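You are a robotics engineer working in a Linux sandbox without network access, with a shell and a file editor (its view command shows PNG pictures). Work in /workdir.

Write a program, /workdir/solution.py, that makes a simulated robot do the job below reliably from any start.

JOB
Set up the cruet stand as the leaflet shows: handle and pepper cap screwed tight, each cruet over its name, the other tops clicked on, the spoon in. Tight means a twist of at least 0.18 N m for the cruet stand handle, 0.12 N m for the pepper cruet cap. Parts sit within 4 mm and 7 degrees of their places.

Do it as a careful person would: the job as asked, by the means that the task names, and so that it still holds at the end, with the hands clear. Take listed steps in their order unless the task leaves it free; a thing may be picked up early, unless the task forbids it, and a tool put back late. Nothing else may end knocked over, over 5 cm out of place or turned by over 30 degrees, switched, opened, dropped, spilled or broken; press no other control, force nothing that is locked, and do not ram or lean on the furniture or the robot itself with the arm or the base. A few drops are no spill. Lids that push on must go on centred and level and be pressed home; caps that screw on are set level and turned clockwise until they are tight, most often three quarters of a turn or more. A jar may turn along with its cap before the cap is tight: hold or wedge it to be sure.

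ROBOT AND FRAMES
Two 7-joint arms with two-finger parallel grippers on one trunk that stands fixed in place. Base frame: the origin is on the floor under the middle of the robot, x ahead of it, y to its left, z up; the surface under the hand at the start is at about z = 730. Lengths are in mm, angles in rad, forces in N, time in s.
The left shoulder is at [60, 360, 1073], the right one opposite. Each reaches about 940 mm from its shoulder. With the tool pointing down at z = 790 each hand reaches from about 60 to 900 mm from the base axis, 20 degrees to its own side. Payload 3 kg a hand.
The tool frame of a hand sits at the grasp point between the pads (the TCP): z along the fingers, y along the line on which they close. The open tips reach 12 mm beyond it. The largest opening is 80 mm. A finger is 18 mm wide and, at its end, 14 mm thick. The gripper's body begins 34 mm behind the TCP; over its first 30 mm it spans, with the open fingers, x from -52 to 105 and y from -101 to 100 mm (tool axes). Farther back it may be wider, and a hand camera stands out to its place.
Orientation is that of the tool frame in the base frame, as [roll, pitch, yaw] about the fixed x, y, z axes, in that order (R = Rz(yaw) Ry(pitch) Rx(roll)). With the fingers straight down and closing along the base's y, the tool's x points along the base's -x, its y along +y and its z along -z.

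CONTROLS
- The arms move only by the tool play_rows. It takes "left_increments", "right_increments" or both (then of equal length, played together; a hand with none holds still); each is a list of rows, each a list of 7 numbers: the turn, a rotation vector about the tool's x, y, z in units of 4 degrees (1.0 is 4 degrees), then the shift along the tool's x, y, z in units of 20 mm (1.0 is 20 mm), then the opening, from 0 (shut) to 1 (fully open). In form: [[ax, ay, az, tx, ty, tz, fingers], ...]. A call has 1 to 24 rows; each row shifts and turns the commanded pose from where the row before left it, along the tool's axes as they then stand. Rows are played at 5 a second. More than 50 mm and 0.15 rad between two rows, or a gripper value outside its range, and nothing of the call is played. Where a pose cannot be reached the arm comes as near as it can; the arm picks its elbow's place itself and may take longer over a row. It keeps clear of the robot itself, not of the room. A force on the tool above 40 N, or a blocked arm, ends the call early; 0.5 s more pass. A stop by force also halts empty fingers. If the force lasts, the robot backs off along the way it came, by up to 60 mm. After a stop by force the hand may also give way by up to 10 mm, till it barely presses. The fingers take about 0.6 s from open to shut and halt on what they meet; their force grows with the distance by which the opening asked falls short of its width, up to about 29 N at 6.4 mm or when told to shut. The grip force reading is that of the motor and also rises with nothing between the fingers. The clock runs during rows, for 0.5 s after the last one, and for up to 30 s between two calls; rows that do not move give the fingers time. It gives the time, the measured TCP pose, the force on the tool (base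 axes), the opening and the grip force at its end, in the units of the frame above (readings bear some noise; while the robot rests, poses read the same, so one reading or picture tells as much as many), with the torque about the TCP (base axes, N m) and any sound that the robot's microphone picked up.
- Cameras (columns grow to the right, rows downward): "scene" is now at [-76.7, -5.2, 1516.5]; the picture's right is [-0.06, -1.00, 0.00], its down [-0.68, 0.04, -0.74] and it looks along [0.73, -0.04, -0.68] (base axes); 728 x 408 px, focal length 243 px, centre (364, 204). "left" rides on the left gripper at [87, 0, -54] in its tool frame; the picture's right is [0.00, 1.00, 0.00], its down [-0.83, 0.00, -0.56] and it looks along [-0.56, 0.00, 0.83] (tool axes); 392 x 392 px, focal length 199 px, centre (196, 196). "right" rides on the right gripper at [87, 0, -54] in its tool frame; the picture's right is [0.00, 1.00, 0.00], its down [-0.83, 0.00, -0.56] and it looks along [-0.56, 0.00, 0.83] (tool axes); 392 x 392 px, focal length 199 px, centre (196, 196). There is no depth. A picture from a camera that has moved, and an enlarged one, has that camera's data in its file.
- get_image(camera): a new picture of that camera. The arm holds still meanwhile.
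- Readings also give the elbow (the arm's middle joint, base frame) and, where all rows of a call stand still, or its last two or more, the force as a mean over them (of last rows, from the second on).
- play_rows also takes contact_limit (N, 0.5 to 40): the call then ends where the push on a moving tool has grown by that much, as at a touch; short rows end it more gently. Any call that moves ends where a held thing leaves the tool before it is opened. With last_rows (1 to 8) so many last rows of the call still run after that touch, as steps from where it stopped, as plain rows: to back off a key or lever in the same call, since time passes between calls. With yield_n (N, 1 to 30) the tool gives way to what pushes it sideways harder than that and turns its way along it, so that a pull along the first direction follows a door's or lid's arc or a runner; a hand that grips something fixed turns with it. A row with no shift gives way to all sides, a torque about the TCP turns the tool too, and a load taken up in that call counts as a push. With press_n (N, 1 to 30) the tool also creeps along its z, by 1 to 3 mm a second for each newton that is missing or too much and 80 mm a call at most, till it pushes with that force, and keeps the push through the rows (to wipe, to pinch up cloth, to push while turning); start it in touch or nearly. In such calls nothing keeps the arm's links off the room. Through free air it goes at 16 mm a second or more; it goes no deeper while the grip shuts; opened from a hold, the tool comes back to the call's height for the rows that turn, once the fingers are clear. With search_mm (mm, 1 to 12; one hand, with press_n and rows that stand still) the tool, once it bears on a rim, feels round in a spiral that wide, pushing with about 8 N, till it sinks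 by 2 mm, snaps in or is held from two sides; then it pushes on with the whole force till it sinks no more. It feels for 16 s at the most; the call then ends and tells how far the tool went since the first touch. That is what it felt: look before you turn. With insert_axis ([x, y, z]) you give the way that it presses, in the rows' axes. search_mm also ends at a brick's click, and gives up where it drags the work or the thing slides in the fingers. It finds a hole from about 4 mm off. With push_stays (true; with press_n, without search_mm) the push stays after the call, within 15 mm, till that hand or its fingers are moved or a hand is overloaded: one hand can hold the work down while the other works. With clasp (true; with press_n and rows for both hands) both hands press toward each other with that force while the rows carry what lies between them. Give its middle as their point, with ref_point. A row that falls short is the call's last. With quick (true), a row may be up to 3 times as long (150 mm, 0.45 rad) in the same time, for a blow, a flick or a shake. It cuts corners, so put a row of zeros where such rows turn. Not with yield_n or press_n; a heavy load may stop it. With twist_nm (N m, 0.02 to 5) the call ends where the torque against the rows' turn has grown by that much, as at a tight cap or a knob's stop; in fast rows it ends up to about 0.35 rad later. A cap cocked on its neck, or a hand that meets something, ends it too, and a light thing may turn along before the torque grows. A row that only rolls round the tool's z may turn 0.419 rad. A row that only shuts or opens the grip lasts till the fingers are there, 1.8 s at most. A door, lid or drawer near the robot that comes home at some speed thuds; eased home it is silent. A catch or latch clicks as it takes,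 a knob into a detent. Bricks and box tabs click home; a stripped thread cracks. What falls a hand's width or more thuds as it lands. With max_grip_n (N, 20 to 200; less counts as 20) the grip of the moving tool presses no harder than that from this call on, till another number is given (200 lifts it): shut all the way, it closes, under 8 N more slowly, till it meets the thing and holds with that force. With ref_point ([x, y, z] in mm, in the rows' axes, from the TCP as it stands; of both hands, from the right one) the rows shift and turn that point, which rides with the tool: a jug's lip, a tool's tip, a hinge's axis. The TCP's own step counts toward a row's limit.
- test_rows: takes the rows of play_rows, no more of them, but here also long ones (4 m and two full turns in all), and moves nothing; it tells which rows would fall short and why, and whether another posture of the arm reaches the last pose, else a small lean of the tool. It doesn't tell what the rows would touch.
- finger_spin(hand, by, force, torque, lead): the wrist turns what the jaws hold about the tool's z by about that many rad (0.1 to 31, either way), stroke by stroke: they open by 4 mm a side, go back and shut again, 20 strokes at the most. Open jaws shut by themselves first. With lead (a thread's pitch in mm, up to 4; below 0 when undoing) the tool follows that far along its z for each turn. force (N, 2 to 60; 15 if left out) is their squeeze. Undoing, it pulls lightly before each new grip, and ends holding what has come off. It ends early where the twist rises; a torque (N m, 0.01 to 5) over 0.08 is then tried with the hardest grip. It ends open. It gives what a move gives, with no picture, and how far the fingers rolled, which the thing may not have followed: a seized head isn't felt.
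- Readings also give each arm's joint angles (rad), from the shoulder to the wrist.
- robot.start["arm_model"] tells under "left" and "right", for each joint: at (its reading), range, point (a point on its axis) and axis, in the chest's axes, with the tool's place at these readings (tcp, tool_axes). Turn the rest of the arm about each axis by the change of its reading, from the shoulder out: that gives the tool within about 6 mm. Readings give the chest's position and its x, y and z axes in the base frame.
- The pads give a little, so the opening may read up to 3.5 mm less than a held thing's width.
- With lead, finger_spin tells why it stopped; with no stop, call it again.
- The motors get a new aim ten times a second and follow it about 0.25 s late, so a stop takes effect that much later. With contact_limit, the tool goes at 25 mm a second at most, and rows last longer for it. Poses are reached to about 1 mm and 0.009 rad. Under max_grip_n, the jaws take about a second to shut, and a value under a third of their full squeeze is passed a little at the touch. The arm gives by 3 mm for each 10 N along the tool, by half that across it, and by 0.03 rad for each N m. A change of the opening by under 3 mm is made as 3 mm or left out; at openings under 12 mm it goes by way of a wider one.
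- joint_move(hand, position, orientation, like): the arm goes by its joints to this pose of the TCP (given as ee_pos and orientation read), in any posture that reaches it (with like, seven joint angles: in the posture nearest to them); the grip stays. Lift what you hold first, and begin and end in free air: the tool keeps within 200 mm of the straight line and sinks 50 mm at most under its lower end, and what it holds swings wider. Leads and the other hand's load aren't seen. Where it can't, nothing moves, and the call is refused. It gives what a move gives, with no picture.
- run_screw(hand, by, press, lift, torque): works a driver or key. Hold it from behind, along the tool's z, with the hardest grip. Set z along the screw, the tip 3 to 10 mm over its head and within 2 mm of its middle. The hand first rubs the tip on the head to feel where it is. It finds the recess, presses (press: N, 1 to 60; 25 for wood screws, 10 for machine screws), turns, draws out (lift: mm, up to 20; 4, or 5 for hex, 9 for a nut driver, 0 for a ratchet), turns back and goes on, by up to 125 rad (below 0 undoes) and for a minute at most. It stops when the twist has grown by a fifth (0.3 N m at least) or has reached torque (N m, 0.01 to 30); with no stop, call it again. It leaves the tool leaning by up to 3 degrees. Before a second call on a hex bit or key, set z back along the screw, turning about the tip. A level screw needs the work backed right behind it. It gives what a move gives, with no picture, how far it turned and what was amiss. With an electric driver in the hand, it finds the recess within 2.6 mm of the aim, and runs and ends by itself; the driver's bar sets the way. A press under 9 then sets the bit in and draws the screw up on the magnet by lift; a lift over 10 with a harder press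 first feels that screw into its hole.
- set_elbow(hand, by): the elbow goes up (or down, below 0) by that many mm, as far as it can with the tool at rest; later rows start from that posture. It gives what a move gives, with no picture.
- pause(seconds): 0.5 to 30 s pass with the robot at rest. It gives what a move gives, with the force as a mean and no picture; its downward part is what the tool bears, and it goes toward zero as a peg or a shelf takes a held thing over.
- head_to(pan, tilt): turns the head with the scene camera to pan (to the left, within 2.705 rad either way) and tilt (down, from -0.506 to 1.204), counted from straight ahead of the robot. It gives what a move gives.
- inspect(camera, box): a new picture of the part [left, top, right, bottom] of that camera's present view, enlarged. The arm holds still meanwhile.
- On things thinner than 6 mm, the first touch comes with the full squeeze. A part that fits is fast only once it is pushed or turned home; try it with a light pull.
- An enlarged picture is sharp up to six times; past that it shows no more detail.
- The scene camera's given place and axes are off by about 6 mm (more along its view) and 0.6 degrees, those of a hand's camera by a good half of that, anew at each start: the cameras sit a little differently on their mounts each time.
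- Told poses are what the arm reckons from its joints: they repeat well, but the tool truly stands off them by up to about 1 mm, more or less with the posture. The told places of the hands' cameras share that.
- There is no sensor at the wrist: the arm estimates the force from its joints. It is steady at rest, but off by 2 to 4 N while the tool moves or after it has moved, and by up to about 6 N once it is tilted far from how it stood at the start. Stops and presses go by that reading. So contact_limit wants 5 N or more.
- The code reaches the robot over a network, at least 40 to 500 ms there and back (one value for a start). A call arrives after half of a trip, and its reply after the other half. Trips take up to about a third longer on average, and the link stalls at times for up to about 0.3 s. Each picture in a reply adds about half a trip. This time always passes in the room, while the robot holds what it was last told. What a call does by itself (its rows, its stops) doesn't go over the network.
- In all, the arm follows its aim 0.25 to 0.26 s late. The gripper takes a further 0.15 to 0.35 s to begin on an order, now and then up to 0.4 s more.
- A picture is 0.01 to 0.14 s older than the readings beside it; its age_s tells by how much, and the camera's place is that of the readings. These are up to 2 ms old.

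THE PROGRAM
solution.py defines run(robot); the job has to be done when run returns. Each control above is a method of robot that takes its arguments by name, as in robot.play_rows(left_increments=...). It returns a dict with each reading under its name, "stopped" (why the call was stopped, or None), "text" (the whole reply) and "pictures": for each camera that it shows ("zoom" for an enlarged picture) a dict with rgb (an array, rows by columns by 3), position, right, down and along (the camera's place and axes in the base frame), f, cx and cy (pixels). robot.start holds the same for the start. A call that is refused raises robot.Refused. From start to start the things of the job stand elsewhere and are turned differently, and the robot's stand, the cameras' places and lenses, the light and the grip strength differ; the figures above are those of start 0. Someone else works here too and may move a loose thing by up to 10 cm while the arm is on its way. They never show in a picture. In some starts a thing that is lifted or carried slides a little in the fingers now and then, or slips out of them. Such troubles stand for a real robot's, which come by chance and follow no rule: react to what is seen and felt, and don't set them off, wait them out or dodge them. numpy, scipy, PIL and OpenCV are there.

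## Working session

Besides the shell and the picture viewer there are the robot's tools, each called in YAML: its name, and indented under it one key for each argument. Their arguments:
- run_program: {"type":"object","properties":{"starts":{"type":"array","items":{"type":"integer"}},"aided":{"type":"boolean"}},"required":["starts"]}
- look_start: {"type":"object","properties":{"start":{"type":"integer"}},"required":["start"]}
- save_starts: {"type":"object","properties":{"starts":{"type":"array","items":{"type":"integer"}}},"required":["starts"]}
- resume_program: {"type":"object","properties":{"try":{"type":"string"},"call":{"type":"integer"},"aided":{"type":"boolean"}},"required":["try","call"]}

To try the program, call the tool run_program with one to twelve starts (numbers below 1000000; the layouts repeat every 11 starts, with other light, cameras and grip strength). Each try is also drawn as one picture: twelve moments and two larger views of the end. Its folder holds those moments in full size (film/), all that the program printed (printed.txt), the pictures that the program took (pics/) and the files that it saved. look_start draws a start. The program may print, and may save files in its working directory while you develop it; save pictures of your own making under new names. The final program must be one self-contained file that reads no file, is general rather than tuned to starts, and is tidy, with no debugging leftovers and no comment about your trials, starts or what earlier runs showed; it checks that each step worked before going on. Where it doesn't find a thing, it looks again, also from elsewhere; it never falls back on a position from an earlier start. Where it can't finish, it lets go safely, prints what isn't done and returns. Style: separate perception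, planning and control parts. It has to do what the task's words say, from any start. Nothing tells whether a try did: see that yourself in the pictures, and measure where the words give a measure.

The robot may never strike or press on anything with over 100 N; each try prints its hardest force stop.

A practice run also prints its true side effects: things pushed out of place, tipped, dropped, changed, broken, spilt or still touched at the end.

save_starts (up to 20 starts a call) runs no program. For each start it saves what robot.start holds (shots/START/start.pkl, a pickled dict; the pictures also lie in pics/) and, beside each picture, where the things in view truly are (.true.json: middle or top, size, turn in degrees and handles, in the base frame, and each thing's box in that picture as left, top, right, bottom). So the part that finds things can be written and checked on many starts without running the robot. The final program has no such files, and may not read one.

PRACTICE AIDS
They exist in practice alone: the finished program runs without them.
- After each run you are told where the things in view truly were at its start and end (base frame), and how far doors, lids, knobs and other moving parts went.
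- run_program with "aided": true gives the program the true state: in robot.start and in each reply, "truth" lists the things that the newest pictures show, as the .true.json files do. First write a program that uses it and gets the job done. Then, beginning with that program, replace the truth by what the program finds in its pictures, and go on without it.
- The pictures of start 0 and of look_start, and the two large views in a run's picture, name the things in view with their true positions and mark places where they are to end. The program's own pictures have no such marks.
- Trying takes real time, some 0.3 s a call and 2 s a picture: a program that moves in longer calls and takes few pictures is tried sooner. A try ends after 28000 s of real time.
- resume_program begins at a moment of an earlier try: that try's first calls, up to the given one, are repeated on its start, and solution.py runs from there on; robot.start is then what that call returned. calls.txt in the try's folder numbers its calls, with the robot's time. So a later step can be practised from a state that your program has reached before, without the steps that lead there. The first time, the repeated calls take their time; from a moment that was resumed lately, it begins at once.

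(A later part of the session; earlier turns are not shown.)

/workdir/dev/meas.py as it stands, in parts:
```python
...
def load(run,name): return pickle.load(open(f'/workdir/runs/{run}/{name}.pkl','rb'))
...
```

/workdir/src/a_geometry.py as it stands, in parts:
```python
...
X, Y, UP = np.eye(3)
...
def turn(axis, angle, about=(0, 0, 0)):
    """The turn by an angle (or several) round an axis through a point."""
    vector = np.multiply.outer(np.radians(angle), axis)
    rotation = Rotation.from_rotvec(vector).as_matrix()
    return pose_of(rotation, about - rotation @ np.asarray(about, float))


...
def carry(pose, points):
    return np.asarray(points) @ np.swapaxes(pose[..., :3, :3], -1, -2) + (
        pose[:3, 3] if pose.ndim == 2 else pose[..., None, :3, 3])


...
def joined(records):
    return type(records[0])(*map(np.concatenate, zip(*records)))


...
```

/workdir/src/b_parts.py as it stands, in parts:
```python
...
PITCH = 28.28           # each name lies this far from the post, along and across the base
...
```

View /workdir/tmp/a.png

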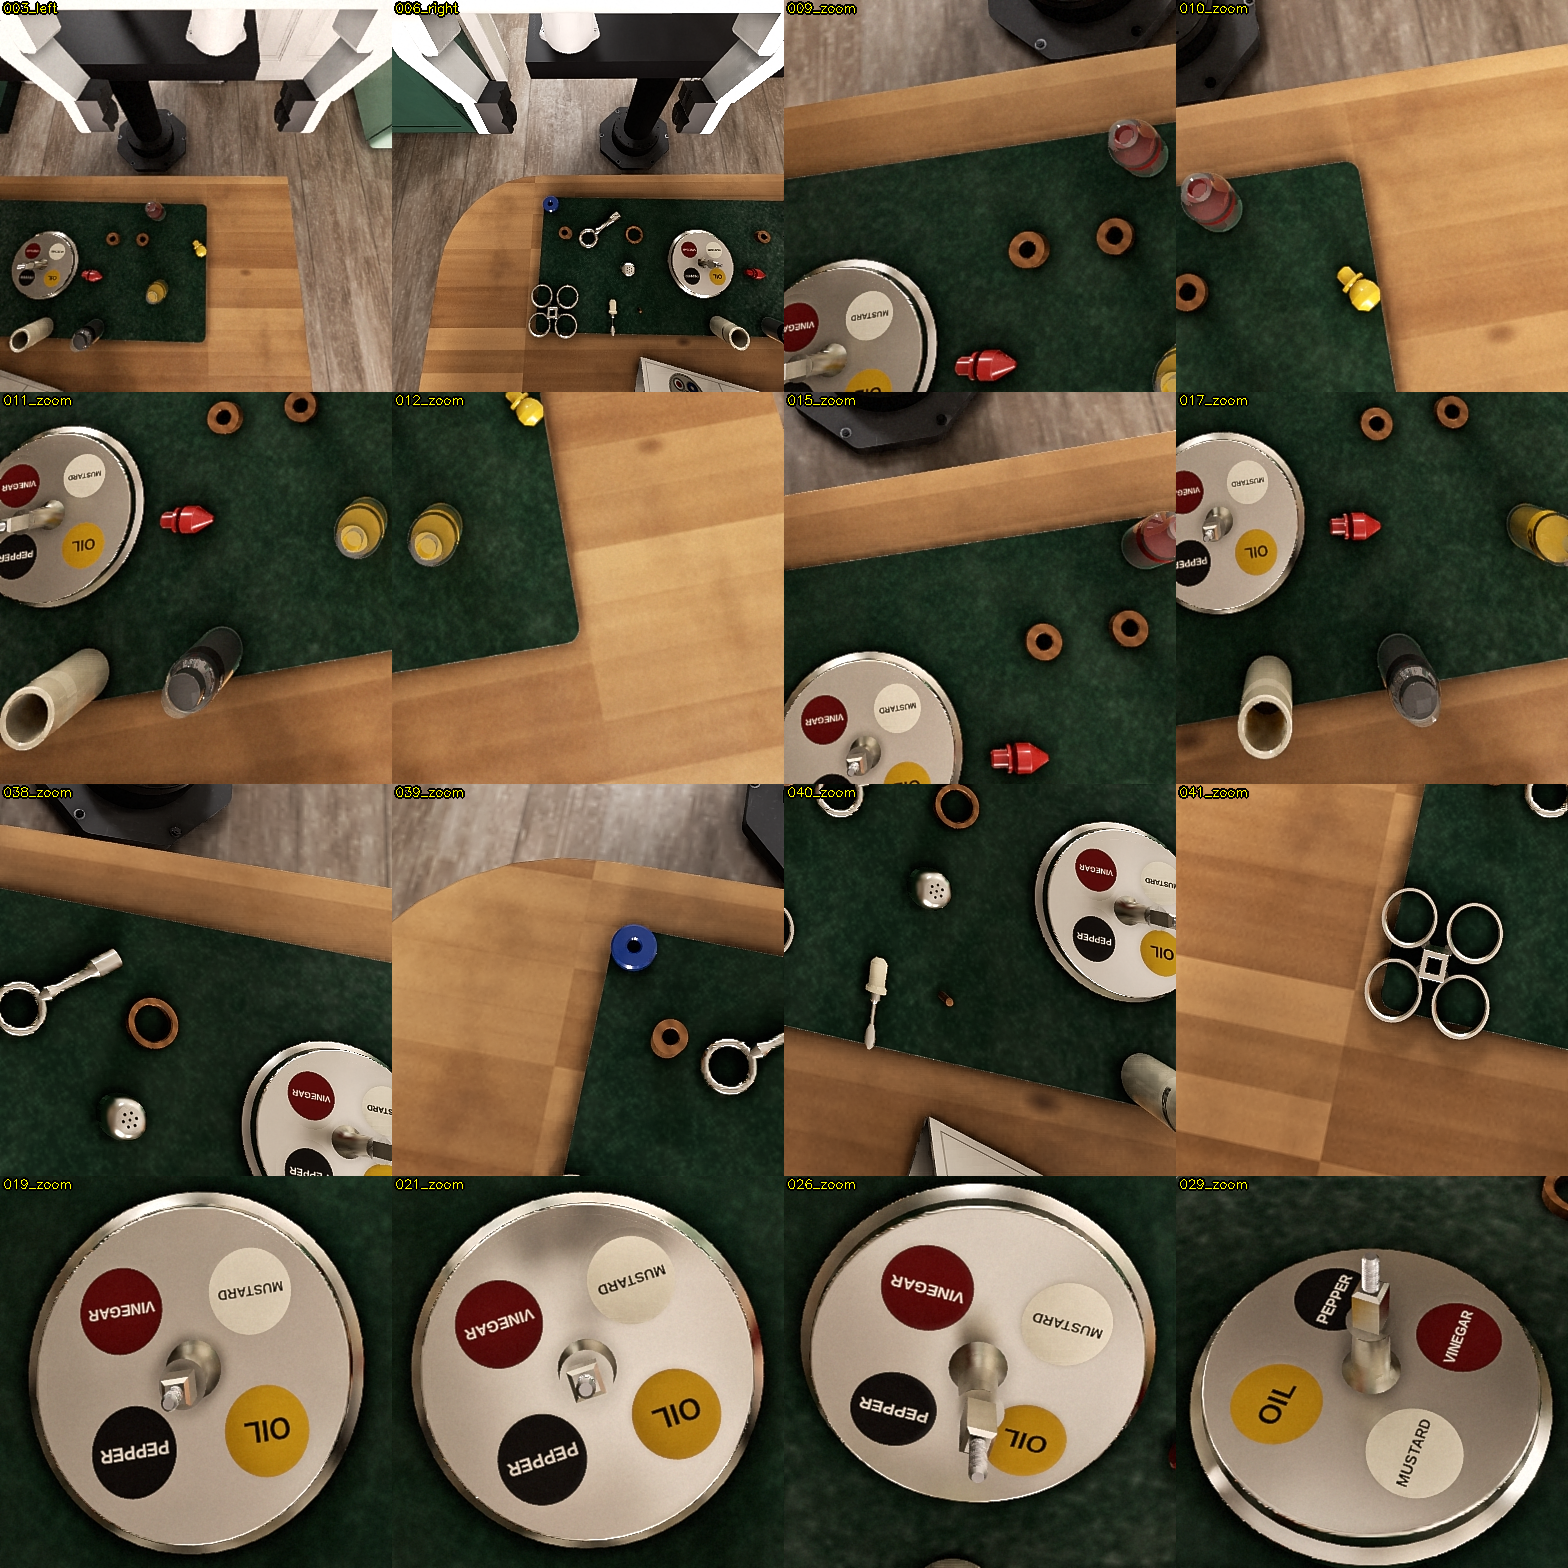

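```bash
cd /workdir; python3 - <<'E'
import json,glob,numpy as np
for s in range(11):
    T={}
    for f in glob.glob(f'shots/{s}/pics/*.true.json'):
        d=json.load(open(f)); d=d if isinstance(d,list) else d.get('things',d)
        for t in d: T[t['name']]=t
    B=np.array(T['green baize board']['centre'])
    P=np.array([t['centre'] for n,t in T.items() if 'leaflet' not in n and 'board' not in n])-B
    L=T['cruet stand leaflet']
    print(s,len(T),B[:2],T['green baize board']['yaw'],P[:,:2].min(0),P[:,:2].max(0),np.array(L['centre'])[:2]-B[:2],L['yaw'],L['size'])
E
sed -i '/test_rows/d' tmp/run.py; cat src/a_geometry.py src/b_parts.py src/kin.py tmp/run.py > solution.py
```

```text
Traceback (most recent call last):
  File "<stdin>", line 9, in <module>
KeyError: 'cruet stand leaflet'
```

```bash
cd /workdir; python3 - <<'E'
import json,glob,numpy as np
for s in range(11):
    T={}
    for f in glob.glob(f'shots/{s}/pics/*.true.json'):
        d=json.load(open(f)); d=d if isinstance(d,list) else d.get('things',d)
        for t in d: T[t['name']]=t
    B=np.array(T['green baize board']['centre'])
    P=np.array([t['centre'] for n,t in T.items() if 'leaflet' not in n and 'board' not in n])-B
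    L=T.get('cruet stand leaflet',dict(centre=[0,0,0],yaw=0,size=0))
    print(s,len(T),B[:2],T['green baize board']['yaw'],P[:,:2].min(0),P[:,:2].max(0),np.array(L['centre'])[:2]-B[:2],L['yaw'],L['size'])
E
sed -i '/test_rows/d' tmp/run.py; cat src/a_geometry.py src/b_parts.py src/kin.py tmp/run.py > solution.py; tail -5 solution.py
```

```text
0 13 [741. -47.] -91.0 [-138. -348.] [132. 353.] [-741.   47.] 0 0
1 13 [758.  14.] -87.0 [-128. -328.] [128. 424.] [-758.  -14.] 0 0
2 13 [725.  91.] -90.0 [-115. -332.] [191. 330.] [-725.  -91.] 0 0
3 13 [745.  40.] -90.0 [-109. -341.] [156. 354.] [-745.  -40.] 0 0
4 13 [745.  40.] -90.0 [-124. -342.] [208. 423.] [-745.  -40.] 0 0
5 13 [736. 112.] -89.0 [-123. -331.] [139. 331.] [-736. -112.] 0 0
6 13 [745.  40.] -90.0 [-121. -264.] [137. 433.] [-745.  -40.] 0 0
7 13 [745.  40.] -90.0 [-131. -345.] [145. 275.] [-745.  -40.] 0 0
8 13 [745.  40.] -90.0 [-202. -355.] [139. 360.] [-745.  -40.] 0 0
9 13 [746. -86.] -89.0 [-209. -322.] [141. 328.] [-746.   86.] 0 0
10 13 [745. -10.] -90.0 [-129. -348.] [162. 287.] [-745.   10.] 0 0
                for y in (110,380): snap(h,'survey',B+[x,s*y,0],165)
            if cy==70: snap(h,'cal',B+[0,0,14],85)
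        for az,lean,roll,d in ((-s*20,30,180,260),(-s*85,40,180,270),(s*15,55,180,270),(-s*70,10,0,300),(0,0,0,300),(-s*30,5,180,260)):
            if go(h,looking(h,B+[0,0,14],az,lean,roll,d)): snap(h,'cal',B+[0,0,14],80)
    pickle.dump(data,open('data.pkl','wb'))
```

run_program:
  starts: [23,24,25,26,27,28,29,30,31,32]
  aided: true

```text
start 23: the program ran to its end; ended at 84 s after 52 calls; force stops 0; side effects: none; picture: runs/023_start23/film.png
truly, at the start (base frame, mm): cruet stand base middle [758.0, 14.0, 782.0], turned -87.0 degrees; cruet ring frame middle [876.0, -281.0, 752.0], turned -63.0 degrees; oil cruet middle [683.0, 438.0, 747.0], turned 9.0 degrees; vinegar cruet middle [754.0, 251.0, 784.0], turned 121.0 degrees; pepper cruet middle [878.0, -8.0, 777.0], turned -109.0 degrees; mustard cruet middle [886.0, 91.0, 774.0], turned 139.0 degrees; mustard spoon middle [766.0, -240.0, 751.0], turned -153.0 degrees; cruet stand handle middle [805.0, -170.0, 749.0], turned -13.0 degrees; oil stopper middle [630.0, 352.0, 752.0], turned 63.0 degrees; vinegar stopper middle [700.0, 136.0, 752.0], turned 90.0 degrees; pepper cruet cap middle [660.0, -314.0, 755.0], turned 96.0 degrees; mustard cruet lid middle [638.0, -153.0, 750.0], turned 84.0 degrees; green baize board middle [758.0, 14.0, 758.0], turned -87.0 degrees
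truly, at the end (base frame, mm): cruet stand base middle [691.0, 32.0, 782.0], turned -89.0 degrees; cruet ring frame middle [876.0, -281.0, 752.0], turned -63.0 degrees; oil cruet middle [683.0, 438.0, 747.0], turned 9.0 degrees; vinegar cruet middle [754.0, 251.0, 784.0], turned 121.0 degrees; pepper cruet middle [878.0, -8.0, 777.0], turned -109.0 degrees; mustard cruet middle [886.0, 91.0, 774.0], turned 139.0 degrees; mustard spoon middle [766.0, -240.0, 751.0], turned -153.0 degrees; cruet stand handle middle [805.0, -170.0, 749.0], turned -13.0 degrees; oil stopper middle [630.0, 352.0, 752.0], turned 63.0 degrees; vinegar stopper middle [700.0, 136.0, 752.0], turned 90.0 degrees; pepper cruet cap middle [660.0, -314.0, 755.0], turned 96.0 degrees; mustard cruet lid middle [638.0, -153.0, 750.0], turned 84.0 degrees; green baize board middle [758.0, 14.0, 758.0], turned -87.0 degrees; cruet stand leaflet middle [1088.0, 33.0, 863.0], turned -94.0 degrees

start 24: the program ran to its end; ended at 83 s after 52 calls; force stops 0; side effects: none; picture: runs/023_start24/film.png
truly, at the start (base frame, mm): cruet stand base middle [725.0, 91.0, 782.0], turned -90.0 degrees; cruet ring frame middle [783.0, -241.0, 752.0], turned -143.0 degrees; oil cruet middle [844.0, 43.0, 784.0], turned 103.0 degrees; vinegar cruet middle [735.0, 331.0, 784.0], turned 99.0 degrees; pepper cruet middle [783.0, 421.0, 777.0], turned -152.0 degrees; mustard cruet middle [916.0, 256.0, 755.0], turned 85.0 degrees; mustard spoon middle [625.0, -69.0, 751.0], turned 53.0 degrees; cruet stand handle middle [677.0, -177.0, 749.0], turned 95.0 degrees; oil stopper middle [610.0, 251.0, 752.0], turned 103.0 degrees; vinegar stopper middle [767.0, 191.0, 752.0], turned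 171.0 degrees; pepper cruet cap middle [698.0, -96.0, 755.0], turned -156.0 degrees; mustard cruet lid middle [882.0, -68.0, 746.0], turned -102.0 degrees; green baize board middle [725.0, 91.0, 758.0], turned -90.0 degrees
truly, at the end (base frame, mm): cruet stand base middle [725.0, 91.0, 782.0], turned -90.0 degrees; cruet ring frame middle [783.0, -241.0, 752.0], turned -143.0 degrees; oil cruet middle [844.0, 43.0, 784.0], turned 103.0 degrees; vinegar cruet middle [735.0, 331.0, 784.0], turned 99.0 degrees; pepper cruet middle [783.0, 421.0, 777.0], turned -152.0 degrees; mustard cruet middle [916.0, 256.0, 755.0], turned 85.0 degrees; mustard spoon middle [625.0, -69.0, 751.0], turned 53.0 degrees; cruet stand handle middle [677.0, -177.0, 749.0], turned 95.0 degrees; oil stopper middle [610.0, 251.0, 752.0], turned 103.0 degrees; vinegar stopper middle [767.0, 191.0, 752.0], turned 171.0 degrees; pepper cruet cap middle [698.0, -96.0, 755.0], turned -156.0 degrees; mustard cruet lid middle [882.0, -68.0, 746.0], turned -102.0 degrees; green baize board middle [725.0, 91.0, 758.0], turned -90.0 degrees; cruet stand leaflet middle [1045.0, 175.0, 863.0], turned -88.0 degrees

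start 25: the program ran to its end; ended at 78 s after 52 calls; force stops 0; side effects: none; picture: runs/023_start25/film.png
truly, at the start (base frame, mm): cruet stand base middle [745.0, 40.0, 782.0], turned -90.0 degrees; cruet ring frame middle [838.0, -301.0, 752.0], turned -107.0 degrees; oil cruet middle [763.0, 271.0, 784.0], turned 169.0 degrees; vinegar cruet middle [659.0, 330.0, 784.0], turned -105.0 degrees; pepper cruet middle [850.0, 394.0, 777.0], turned -144.0 degrees; mustard cruet middle [789.0, 341.0, 774.0], turned -179.0 degrees; mustard spoon middle [779.0, -145.0, 751.0], turned -63.0 degrees; cruet stand handle middle [901.0, -158.0, 745.0], turned 133.0 degrees; oil stopper middle [636.0, 104.0, 752.0], turned -135.0 degrees; vinegar stopper middle [701.0, 165.0, 752.0], turned -25.0 degrees; pepper cruet cap middle [719.0, -201.0, 755.0], turned 6.0 degrees; mustard cruet lid middle [718.0, -296.0, 750.0], turned 123.0 degrees; green baize board middle [745.0, 40.0, 758.0], turned -90.0 degrees
truly, at the end (base frame, mm): cruet stand base middle [745.0, 40.0, 782.0], turned -90.0 degrees; cruet ring frame middle [838.0, -301.0, 752.0], turned -107.0 degrees; oil cruet middle [763.0, 271.0, 784.0], turned 169.0 degrees; vinegar cruet middle [659.0, 330.0, 784.0], turned -105.0 degrees; pepper cruet middle [850.0, 394.0, 777.0], turned -144.0 degrees; mustard cruet middle [789.0, 341.0, 774.0], turned -179.0 degrees; mustard spoon middle [779.0, -145.0, 751.0], turned -63.0 degrees; cruet stand handle middle [901.0, -158.0, 745.0], turned 133.0 degrees; oil stopper middle [636.0, 104.0, 752.0], turned -135.0 degrees; vinegar stopper middle [701.0, 165.0, 752.0], turned -25.0 degrees; pepper cruet cap middle [719.0, -201.0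, 755.0], turned 6.0 degrees; mustard cruet lid middle [718.0, -296.0, 750.0], turned 123.0 degrees; green baize board middle [745.0, 40.0, 758.0], turned -90.0 degrees; cruet stand leaflet middle [1073.0, -20.0, 863.0], turned -99.0 degrees

start 26: the program ran to its end; ended at 94 s after 52 calls; force stops 0; side effects: none; picture: runs/023_start26/film.png
truly, at the start (base frame, mm): cruet stand base middle [745.0, 40.0, 782.0], turned -90.0 degrees; cruet ring frame middle [816.0, -262.0, 752.0], turned 103.0 degrees; oil cruet middle [953.0, 232.0, 754.0], turned 96.0 degrees; vinegar cruet middle [682.0, 349.0, 784.0], turned 145.0 degrees; pepper cruet middle [780.0, 463.0, 749.0], turned -180.0 degrees; mustard cruet middle [797.0, 233.0, 774.0], turned 47.0 degrees; mustard spoon middle [621.0, -177.0, 751.0], turned 74.0 degrees; cruet stand handle middle [870.0, -158.0, 749.0], turned 50.0 degrees; oil stopper middle [622.0, 340.0, 752.0], turned 64.0 degrees; vinegar stopper middle [789.0, 175.0, 752.0], turned 51.0 degrees; pepper cruet cap middle [702.0, -302.0, 755.0], turned 164.0 degrees; mustard cruet lid middle [756.0, -146.0, 750.0], turned 144.0 degrees; green baize board middle [745.0, 40.0, 758.0], turned -90.0 degrees
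truly, at the end (base frame, mm): cruet stand base middle [745.0, 40.0, 782.0], turned -90.0 degrees; cruet ring frame middle [816.0, -262.0, 752.0], turned 103.0 degrees; oil cruet middle [953.0, 232.0, 754.0], turned 96.0 degrees; vinegar cruet middle [682.0, 349.0, 784.0], turned 145.0 degrees; pepper cruet middle [780.0, 463.0, 749.0], turned -180.0 degrees; mustard cruet middle [797.0, 233.0, 774.0], turned 47.0 degrees; mustard spoon middle [621.0, -177.0, 751.0], turned 74.0 degrees; cruet stand handle middle [870.0, -158.0, 749.0], turned 50.0 degrees; oil stopper middle [622.0, 340.0, 752.0], turned 64.0 degrees; vinegar stopper middle [789.0, 175.0, 752.0], turned 51.0 degrees; pepper cruet cap middle [702.0, -302.0, 755.0], turned 164.0 degrees; mustard cruet lid middle [756.0, -146.0, 750.0], turned 144.0 degrees; green baize board middle [745.0, 40.0, 758.0], turned -90.0 degrees; cruet stand leaflet middle [1081.0, 81.0, 863.0], turned -91.0 degrees

start 27: the program ran to its end; ended at 83 s after 50 calls; force stops 0; side effects: none; picture: runs/023_start27/film.png
truly, at the start (base frame, mm): cruet stand base middle [736.0, 112.0, 782.0], turned -89.0 degrees; cruet ring frame middle [851.0, -201.0, 752.0], turned 49.0 degrees; oil cruet middle [849.0, 112.0, 784.0], turned -95.0 degrees; vinegar cruet middle [664.0, 443.0, 784.0], turned 152.0 degrees; pepper cruet middle [875.0, 393.0, 777.0], turned -122.0 degrees; mustard cruet middle [852.0, 240.0, 774.0], turned -42.0 degrees; mustard spoon middle [726.0, -219.0, 751.0], turned -131.0 degrees; cruet stand handle middle [643.0, -57.0, 749.0], turned 7.0 degrees; oil stopper middle [613.0, 178.0, 752.0], turned -160.0 degrees; vinegar stopper middle [738.0, 219.0, 752.0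], turned 2.0 degrees; pepper cruet cap middle [632.0, -174.0, 755.0], turned 50.0 degrees; mustard cruet lid middle [774.0, -34.0, 750.0], turned 54.0 degrees; green baize board middle [736.0, 112.0, 758.0], turned -89.0 degrees
truly, at the end (base frame, mm): cruet stand base middle [736.0, 112.0, 782.0], turned -89.0 degrees; cruet ring frame middle [851.0, -201.0, 752.0], turned 49.0 degrees; oil cruet middle [849.0, 112.0, 784.0], turned -95.0 degrees; vinegar cruet middle [664.0, 443.0, 784.0], turned 152.0 degrees; pepper cruet middle [875.0, 393.0, 777.0], turned -122.0 degrees; mustard cruet middle [852.0, 240.0, 774.0], turned -42.0 degrees; cruet stand handle middle [643.0, -57.0, 749.0], turned 7.0 degrees; oil stopper middle [613.0, 178.0, 752.0], turned -160.0 degrees; vinegar stopper middle [738.0, 219.0, 752.0], turned 2.0 degrees; pepper cruet cap middle [632.0, -174.0, 755.0], turned 50.0 degrees; mustard cruet lid middle [774.0, -34.0, 750.0], turned 54.0 degrees; green baize board middle [736.0, 112.0, 758.0], turned -89.0 degrees; cruet stand leaflet middle [1080.0, 165.0, 863.0], turned -95.0 degrees
unreachable right [739. 114. 941.]

start 28: the program ran to its end; ended at 75 s after 52 calls; force stops 0; side effects: none; picture: runs/023_start28/film.png
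truly, at the start (base frame, mm): cruet stand base middle [745.0, 40.0, 782.0], turned -90.0 degrees; cruet ring frame middle [863.0, -224.0, 752.0], turned 160.0 degrees; oil cruet middle [796.0, 218.0, 784.0], turned -117.0 degrees; vinegar cruet middle [647.0, 344.0, 784.0], turned 23.0 degrees; pepper cruet middle [821.0, 473.0, 748.0], turned -3.0 degrees; mustard cruet middle [882.0, 240.0, 774.0], turned 25.0 degrees; mustard spoon middle [747.0, -134.0, 756.0], turned 143.0 degrees; cruet stand handle middle [761.0, -128.0, 749.0], turned 92.0 degrees; oil stopper middle [637.0, 178.0, 752.0], turned 84.0 degrees; vinegar stopper middle [715.0, 162.0, 752.0], turned 29.0 degrees; pepper cruet cap middle [715.0, -221.0, 755.0], turned 51.0 degrees; mustard cruet lid middle [624.0, -150.0, 750.0], turned -78.0 degrees; green baize board middle [745.0, 40.0, 758.0], turned -90.0 degrees
truly, at the end (base frame, mm): cruet stand base middle [745.0, 40.0, 782.0], turned -90.0 degrees; cruet ring frame middle [863.0, -224.0, 752.0], turned 160.0 degrees; oil cruet middle [796.0, 218.0, 784.0], turned -117.0 degrees; vinegar cruet middle [647.0, 344.0, 784.0], turned 23.0 degrees; pepper cruet middle [821.0, 473.0, 748.0], turned -3.0 degrees; mustard cruet middle [882.0, 240.0, 774.0], turned 25.0 degrees; mustard spoon middle [747.0, -134.0, 756.0], turned 143.0 degrees; cruet stand handle middle [761.0, -128.0, 749.0], turned 92.0 degrees; oil stopper middle [637.0, 178.0, 752.0], turned 84.0 degrees; vinegar stopper middle [715.0, 162.0, 752.0], turned 29.0 degrees; pepper cruet cap middle [715.0, -221.0, 755.0], turned 51.0 degrees; mustard cruet lid middle [624.0, -150.0, 750.0], turned -78.0 degrees; green baize board middle [745.0, 40.0, 758.0], turned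 -90.0 degrees; cruet stand leaflet middle [1087.0, 22.0, 863.0], turned -77.0 degrees

start 29: the program ran to its end; ended at 83 s after 52 calls; force stops 0; side effects: none; picture: runs/023_start29/film.png
truly, at the start (base frame, mm): cruet stand base middle [745.0, 40.0, 782.0], turned -90.0 degrees; cruet ring frame middle [871.0, -182.0, 752.0], turned -95.0 degrees; oil cruet middle [872.0, 253.0, 784.0], turned 96.0 degrees; vinegar cruet middle [746.0, 315.0, 784.0], turned -170.0 degrees; pepper cruet middle [795.0, 234.0, 777.0], turned 60.0 degrees; mustard cruet middle [890.0, 96.0, 774.0], turned -70.0 degrees; mustard spoon middle [632.0, -273.0, 751.0], turned -107.0 degrees; cruet stand handle middle [614.0, -200.0, 749.0], turned -92.0 degrees; oil stopper middle [629.0, -2.0, 752.0], turned -21.0 degrees; vinegar stopper middle [714.0, 192.0, 752.0], turned -1.0 degrees; pepper cruet cap middle [720.0, -305.0, 755.0], turned 131.0 degrees; mustard cruet lid middle [686.0, -226.0, 750.0], turned -138.0 degrees; green baize board middle [745.0, 40.0, 758.0], turned -90.0 degrees
truly, at the end (base frame, mm): cruet stand base middle [745.0, 40.0, 782.0], turned -90.0 degrees; cruet ring frame middle [871.0, -182.0, 752.0], turned -95.0 degrees; oil cruet middle [872.0, 253.0, 784.0], turned 96.0 degrees; vinegar cruet middle [746.0, 315.0, 784.0], turned -170.0 degrees; pepper cruet middle [795.0, 234.0, 777.0], turned 60.0 degrees; mustard cruet middle [890.0, 96.0, 774.0], turned -70.0 degrees; cruet stand handle middle [614.0, -200.0, 749.0], turned -92.0 degrees; oil stopper middle [629.0, -2.0, 752.0], turned -21.0 degrees; vinegar stopper middle [714.0, 192.0, 752.0], turned -1.0 degrees; pepper cruet cap middle [720.0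, -305.0, 755.0], turned 131.0 degrees; mustard cruet lid middle [686.0, -226.0, 750.0], turned -138.0 degrees; green baize board middle [745.0, 40.0, 758.0], turned -90.0 degrees; cruet stand leaflet middle [1080.0, -18.0, 863.0], turned -92.0 degrees

start 30: the program ran to its end; ended at 79 s after 52 calls; force stops 0; side effects: none; picture: runs/023_start30/film.png
truly, at the start (base frame, mm): cruet stand base middle [745.0, 40.0, 782.0], turned -90.0 degrees; cruet ring frame middle [785.0, -186.0, 752.0], turned 174.0 degrees; oil cruet middle [798.0, 400.0, 784.0], turned 116.0 degrees; vinegar cruet middle [543.0, 227.0, 747.0], turned -95.0 degrees; pepper cruet middle [884.0, 44.0, 777.0], turned 126.0 degrees; mustard cruet middle [880.0, 380.0, 774.0], turned 82.0 degrees; mustard spoon middle [674.0, -162.0, 751.0], turned -155.0 degrees; cruet stand handle middle [617.0, -270.0, 749.0], turned 150.0 degrees; oil stopper middle [731.0, 363.0, 752.0], turned -85.0 degrees; vinegar stopper middle [716.0, 197.0, 752.0], turned 9.0 degrees; pepper cruet cap middle [738.0, -315.0, 755.0], turned -105.0 degrees; mustard cruet lid middle [626.0, -128.0, 750.0], turned 78.0 degrees; green baize board middle [745.0, 40.0, 758.0], turned -90.0 degrees
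truly, at the end (base frame, mm): cruet stand base middle [745.0, 40.0, 782.0], turned -90.0 degrees; cruet ring frame middle [785.0, -186.0, 752.0], turned 174.0 degrees; oil cruet middle [798.0, 400.0, 784.0], turned 116.0 degrees; vinegar cruet middle [543.0, 227.0, 747.0], turned -95.0 degrees; pepper cruet middle [884.0, 44.0, 777.0], turned 126.0 degrees; mustard cruet middle [880.0, 380.0, 774.0], turned 82.0 degrees; mustard spoon middle [674.0, -162.0, 751.0], turned -155.0 degrees; cruet stand handle middle [617.0, -270.0, 749.0], turned 150.0 degrees; oil stopper middle [731.0, 363.0, 752.0], turned -85.0 degrees; vinegar stopper middle [716.0, 197.0, 752.0], turned 9.0 degrees; pepper cruet cap middle [738.0, -315.0, 755.0], turned -105.0 degrees; mustard cruet lid middle [626.0, -128.0, 750.0], turned 78.0 degrees; green baize board middle [745.0, 40.0, 758.0], turned -90.0 degrees; cruet stand leaflet middle [1079.0, 71.0, 863.0], turned -88.0 degrees

start 31: the program ran to its end; ended at 77 s after 50 calls; force stops 0; side effects: none; picture: runs/023_start31/film.png
truly, at the start (base frame, mm): cruet stand base middle [746.0, -86.0, 782.0], turned -89.0 degrees; cruet ring frame middle [855.0, -362.0, 752.0], turned -162.0 degrees; oil cruet middle [793.0, 221.0, 784.0], turned 104.0 degrees; vinegar cruet middle [537.0, -10.0, 749.0], turned 90.0 degrees; pepper cruet middle [885.0, 81.0, 777.0], turned -5.0 degrees; mustard cruet middle [887.0, 242.0, 774.0], turned -154.0 degrees; mustard spoon middle [635.0, -260.0, 751.0], turned -76.0 degrees; cruet stand handle middle [640.0, -408.0, 749.0], turned 173.0 degrees; oil stopper middle [622.0, 164.0, 752.0], turned -102.0 degrees; vinegar stopper middle [752.0, 30.0, 752.0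], turned 2.0 degrees; pepper cruet cap middle [739.0, -318.0, 755.0], turned -18.0 degrees; mustard cruet lid middle [687.0, -237.0, 751.0], turned -89.0 degrees; green baize board middle [746.0, -86.0, 758.0], turned -89.0 degrees
truly, at the end (base frame, mm): cruet stand base middle [746.0, -86.0, 782.0], turned -89.0 degrees; cruet ring frame middle [855.0, -362.0, 752.0], turned -162.0 degrees; oil cruet middle [793.0, 221.0, 784.0], turned 104.0 degrees; vinegar cruet middle [537.0, -10.0, 749.0], turned 90.0 degrees; pepper cruet middle [885.0, 81.0, 777.0], turned -5.0 degrees; mustard cruet middle [887.0, 242.0, 774.0], turned -154.0 degrees; mustard spoon middle [635.0, -260.0, 751.0], turned -76.0 degrees; cruet stand handle middle [640.0, -408.0, 749.0], turned 173.0 degrees; oil stopper middle [622.0, 164.0, 752.0], turned -102.0 degrees; vinegar stopper middle [752.0, 30.0, 752.0], turned 2.0 degrees; pepper cruet cap middle [739.0, -318.0, 755.0], turned -18.0 degrees; mustard cruet lid middle [687.0, -237.0, 751.0], turned -89.0 degrees; green baize board middle [746.0, -86.0, 758.0], turned -89.0 degrees; cruet stand leaflet middle [1066.0, -135.0, 863.0], turned -94.0 degrees
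unreachable left [750. -88. 940.]

start 32: the program ran to its end; ended at 77 s after 52 calls; force stops 0; side effects: none; picture: runs/023_start32/film.png
truly, at the start (base frame, mm): cruet stand base middle [745.0, -10.0, 782.0], turned -90.0 degrees; cruet ring frame middle [795.0, -358.0, 752.0], turned 3.0 degrees; oil cruet middle [882.0, 257.0, 784.0], turned -143.0 degrees; vinegar cruet middle [627.0, 133.0, 784.0], turned -146.0 degrees; pepper cruet middle [894.0, -39.0, 777.0], turned 168.0 degrees; mustard cruet middle [768.0, 277.0, 774.0], turned -52.0 degrees; mustard spoon middle [619.0, -333.0, 751.0], turned -126.0 degrees; cruet stand handle middle [826.0, -185.0, 749.0], turned 2.0 degrees; oil stopper middle [616.0, 254.0, 752.0], turned 86.0 degrees; vinegar stopper middle [763.0, 102.0, 752.0], turned -95.0 degrees; pepper cruet cap middle [624.0, -214.0, 755.0], turned 54.0 degrees; mustard cruet lid middle [907.0, -186.0, 744.0], turned -121.0 degrees; green baize board middle [745.0, -10.0, 758.0], turned -90.0 degrees
truly, at the end (base frame, mm): cruet stand base middle [745.0, -10.0, 782.0], turned -90.0 degrees; cruet ring frame middle [795.0, -358.0, 752.0], turned 3.0 degrees; oil cruet middle [882.0, 257.0, 784.0], turned -143.0 degrees; vinegar cruet middle [627.0, 133.0, 784.0], turned -146.0 degrees; pepper cruet middle [894.0, -39.0, 777.0], turned 168.0 degrees; mustard cruet middle [768.0, 277.0, 774.0], turned -52.0 degrees; mustard spoon middle [619.0, -333.0, 751.0], turned -126.0 degrees; cruet stand handle middle [826.0, -185.0, 749.0], turned 2.0 degrees; oil stopper middle [616.0, 254.0, 752.0], turned 86.0 degrees; vinegar stopper middle [763.0, 102.0, 752.0], turned -95.0 degrees; pepper cruet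 cap middle [624.0, -214.0, 755.0], turned 54.0 degrees; mustard cruet lid middle [907.0, -186.0, 744.0], turned -121.0 degrees; green baize board middle [745.0, -10.0, 758.0], turned -90.0 degrees; cruet stand leaflet middle [1078.0, -69.0, 863.0], turned -88.0 degrees
```

```bash
cd /workdir; python3 - <<'E'
import pickle,cv2,numpy as np
d=pickle.load(open('runs/023_start23/data.pkl','rb'))
ims=[cv2.resize(v['pic']['rgb'][...,::-1],(196,196),interpolation=cv2.INTER_AREA) for v in d['views']]
while len(ims)%8: ims.append(ims[0]*0)
cv2.imwrite('tmp/a.png',np.vstack([np.hstack(ims[i:i+8]) for i in range(0,len(ims),8)]))
E
```

```text
(no output)
```

View /workdir/tmp/a.png

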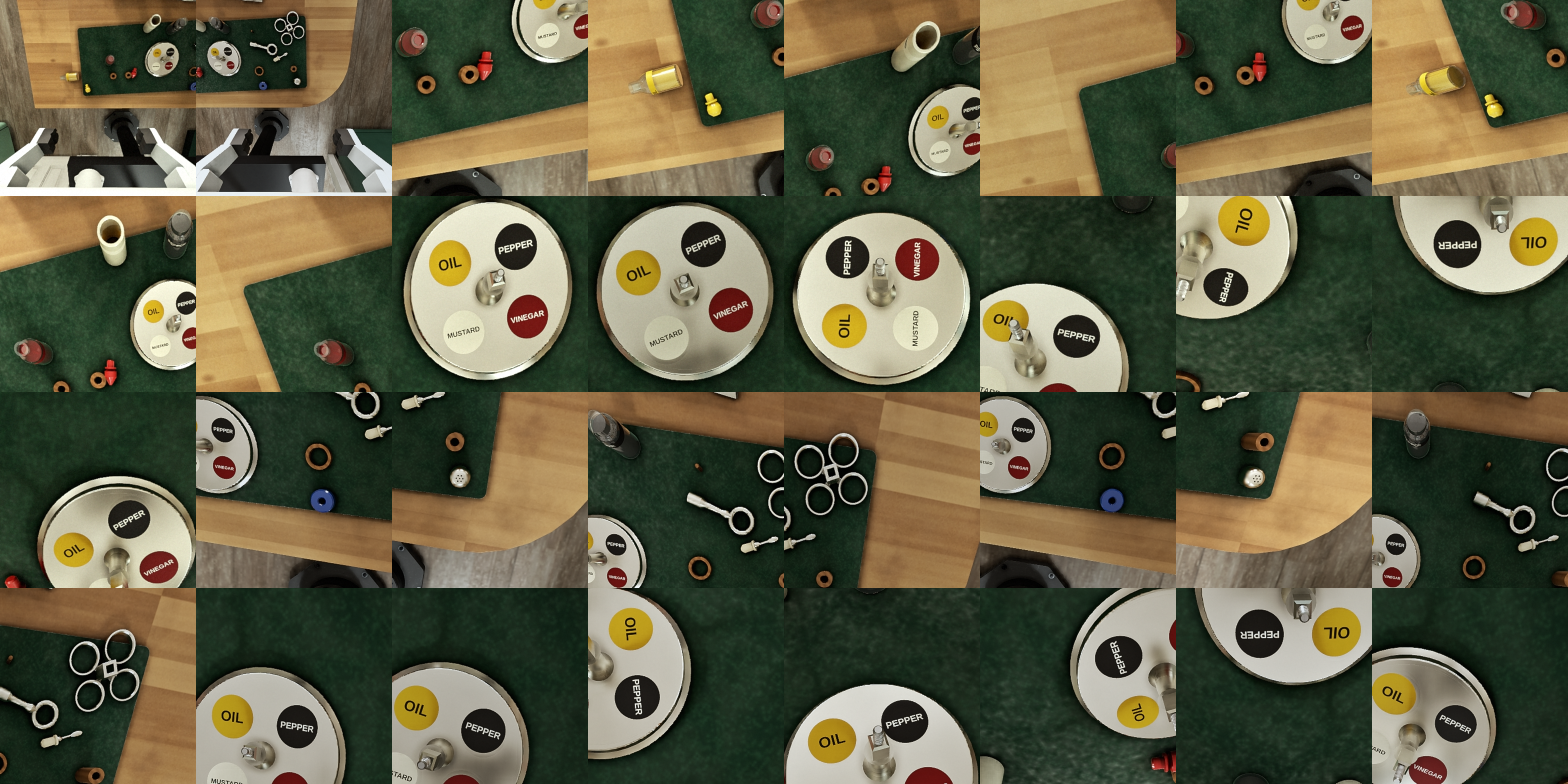

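```bash
cd /workdir; mkdir -p data; cp runs/022_start22/data.pkl data/0.pkl; for s in 1 2 3 4 5 6 7 8 9 10; do cp runs/023_start$((22+s))/data.pkl data/$s.pkl; done
python3 - <<'E'
import pickle,cv2,numpy as np
ims=[]
for s in range(11):
    d=pickle.load(open(f'data/{s}.pkl','rb'))
    for v in d['views'][:2]:
        im=v['pic']['rgb'][:230,:,::-1].copy(); cv2.putText(im,str(s),(5,220),0,0.6,(0,255,255),2); ims.append(im)
while len(ims)%4: ims.append(ims[0]*0)
cv2.imwrite('tmp/a.png',np.vstack([np.hstack(ims[i:i+4]) for i in range(0,len(ims),4)]))
E
```

```text
(no output)
```

View /workdir/tmp/a.png

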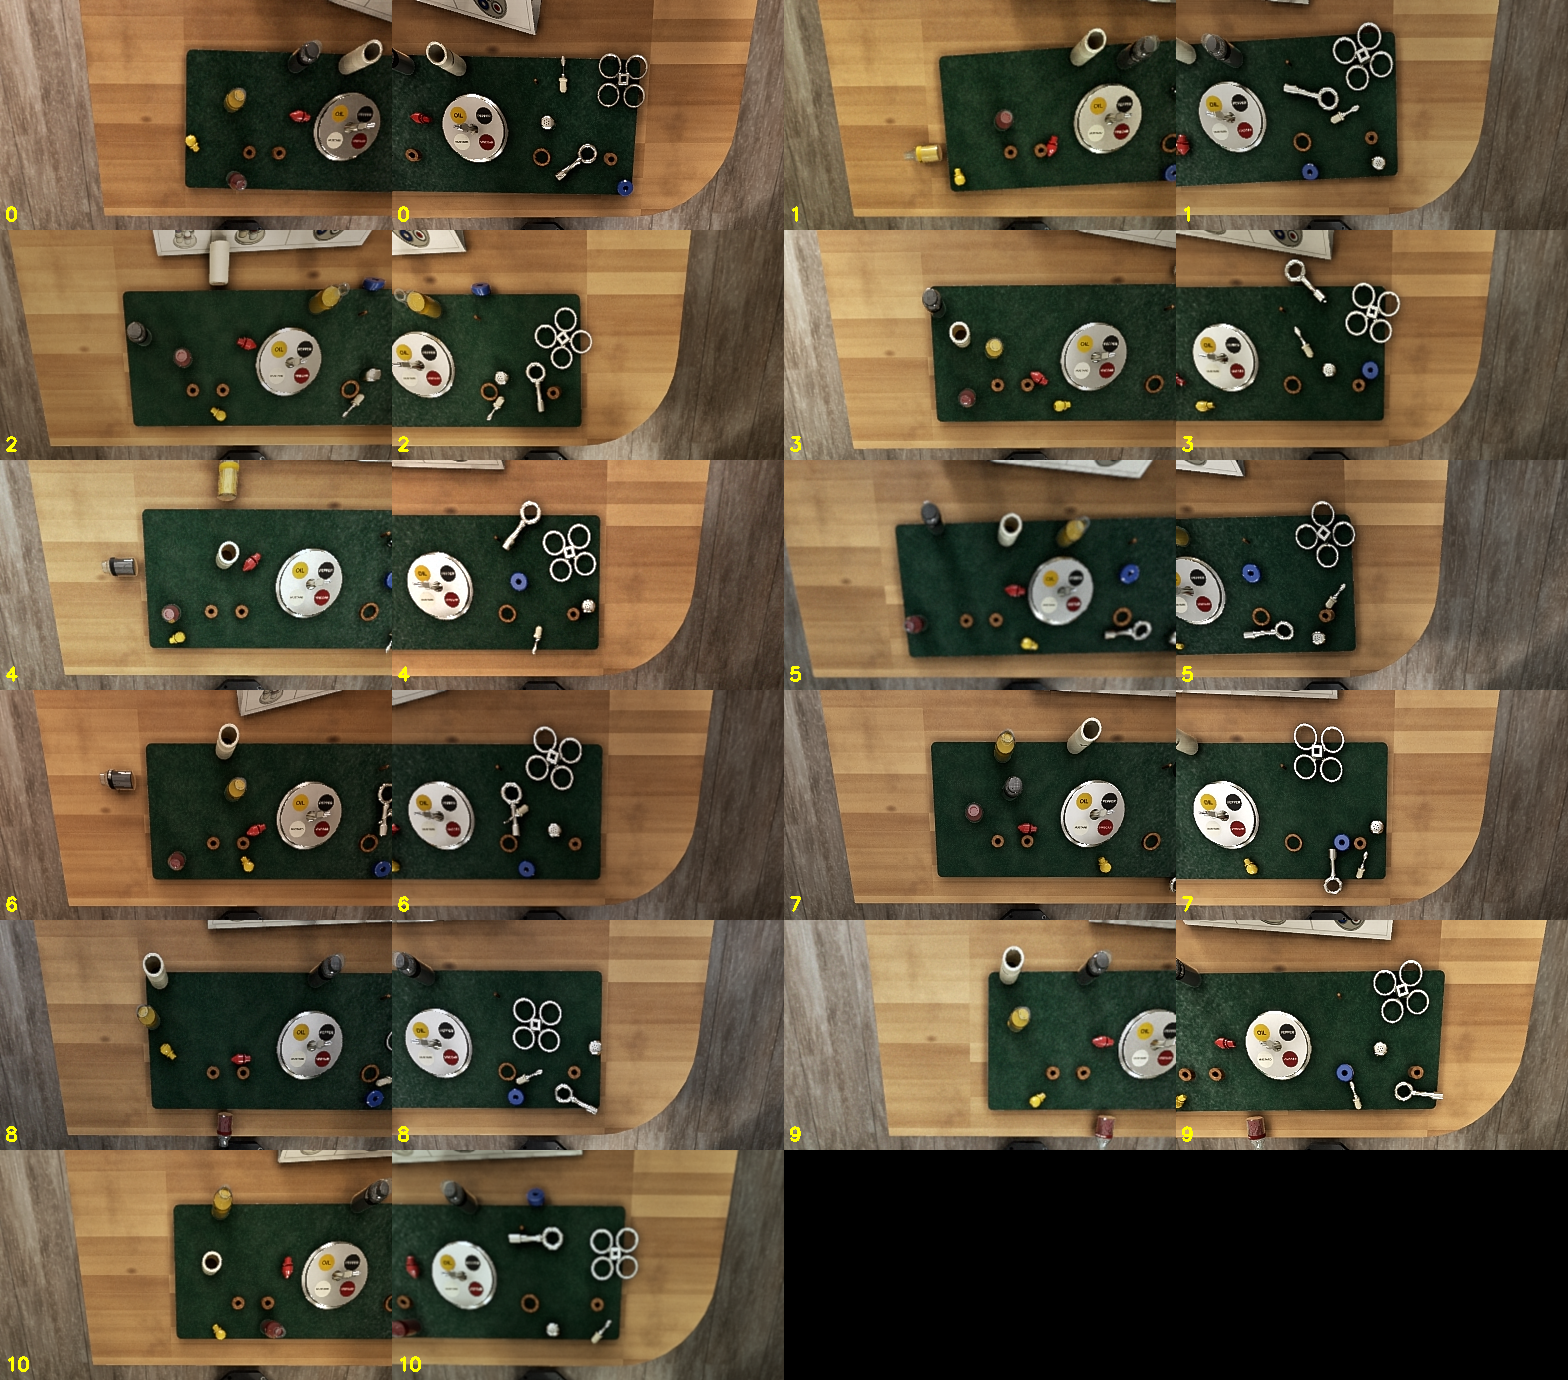

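```bash
cd /workdir; cat > dev/lib.py <<'E'
import pickle,glob,sys,time,os
def load(*names):
    g={'__name__':'sol'}
    src=''.join(open(f).read() for f in sorted(glob.glob('/workdir/src/[a-y]_*.py')) if not names or os.path.basename(f)[0] in names)
    open('/workdir/tmp/joined.py','w').write(src)
    exec(compile(src,'/workdir/tmp/joined.py','exec'),g); return g
E
cat > tmp/col.py <<'E'
import sys; sys.path.insert(0,'dev'); from lib import *
globals().update(load('a','b'))
np.set_printoptions(suppress=True,linewidth=200)
def px(p,P,r=3):
    R=np.stack([p['right'],p['down'],p['along']],1); c=(P-np.array(p['position']))@R
    u,v=(p['f']*c[:2]/c[2]+[p['cx'],p['cy']]).round().astype(int)
    if not(r<u<392-r and r<v<392-r): return None
    return np.median(p['rgb'][v-r:v+r+1,u-r:u+r+1].reshape(-1,3),0)
for s in (0,2,3,4,5,6,7,8,9,10):
    d=pickle.load(open(f'data/{s}.pkl','rb')); t=d['truth']['cruet stand base']
    B=turn(UP,t['yaw']+90); B[:3,3]=[*t['centre'][:2],742]
    for h in ('left','right'):
        vs=[v for v in d['views'] if v['hand']==h]
        v=[v for v in vs if v['tag']=='cal'][0]; w=vs[0]; sg=1 if h=='left' else -1
        o=[px(v['pic'],carry(B,[i*PITCH+9,j*PITCH,14]),8) for i,j in ((-1,1),(1,1),(-1,-1),(1,-1))]
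        o.append(px(v['pic'],carry(B,[-50,0,14]),8))
        o.append(np.median([px(w['pic'],carry(B,[x,sg*y,0]),6) for x in (-100,0,100) for y in (120,200,300)],0))
        o.append(np.median([c for c in (px(w['pic'],carry(B,[x,sg*y,-12]),6) for x in (-180,180) for y in (120,200,300,400)) if c is not None],0))
        print(s,h[0],*[c.astype(int) for c in o])
E
python3 tmp/col.py
```

```text
0 l [210 193 168] [181 130  19] [82  9  8] [16 11  9] [168 148 128] [19 34 21] [140  95  57]
0 r [216 202 179] [188 138  20] [91 12 11] [22 18 15] [187 169 150] [13 27 16] [113  76  44]
2 l [200 190 170] [186 152  27] [106  20  16] [32 27 22] [194 185 171] [24 40 24] [150 111  66]
2 r [212 202 179] [197 161  30] [111  22  18] [35 31 25] [209 200 184] [23 38 22] [170 124  75]
3 l [229 226 208] [210 179  39] [115  25  23] [37 35 31] [226 224 213] [27 48 30] [162 122  76]
3 r [227 225 205] [210 180  40] [116  27  24] [39 36 32] [228 227 215] [14 31 18] [129  93  55]
4 l [182 182 165] [167 136  26] [86 17 17] [26 24 22] [192 195 189] [36 59 43] [187 152 101]
4 r [255 240 213] [237 181  37] [125  27  25] [42 36 32] [255 255 248] [22 34 22] [165 113  71]
5 l [211 214 202] [186 154  28] [96 18 19] [24 24 24] [185 189 187] [22 42 32] [134 105  72]
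5 r [219 215 198] [196 158  28] [102  19  20] [25 24 24] [196 195 189] [24 42 31] [137 103  67]
6 l [213 194 171] [196 149  27] [106  19  17] [33 26 23] [210 193 177] [19 30 18] [140  93  56]
6 r [226 220 205] [209 169  35] [111  23  23] [36 32 30] [231 227 222] [ 9 23 14] [117  80  49]
7 l [195 190 175] [177 140  27] [87 16 16] [25 23 22] [196 193 188] [23 41 29] [160 119  78]
7 r [199 193 176] [182 144  28] [88 17 17] [26 24 23] [206 202 196] [24 43 30] [159 115  76]
8 l [185 184 175] [171 143  30] [90 18 20] [25 24 25] [181 181 182] [15 32 22] [126  94  63]
8 r [202 201 191] [186 155  34] [100  22  23] [29 29 30] [200 200 201] [14 33 24] [137 102  72]
9 l [228 229 217] [204 171  37] [101  23  22] [30 29 28] [217 219 217] [33 56 40] [179 143  96]
9 r [205 199 181] [186 152  29] [93 18 16] [26 24 21] [199 194 184] [24 45 30] [163 121  74]
10 l [238 231 211] [216 181  41] [116  26  22] [37 33 28] [227 221 206] [26 43 27] [164 118  70]
10 r [231 243 229] [214 196  45] [125  31  30] [41 41 37] [229 243 237] [14 29 18] [118  91  56]
```

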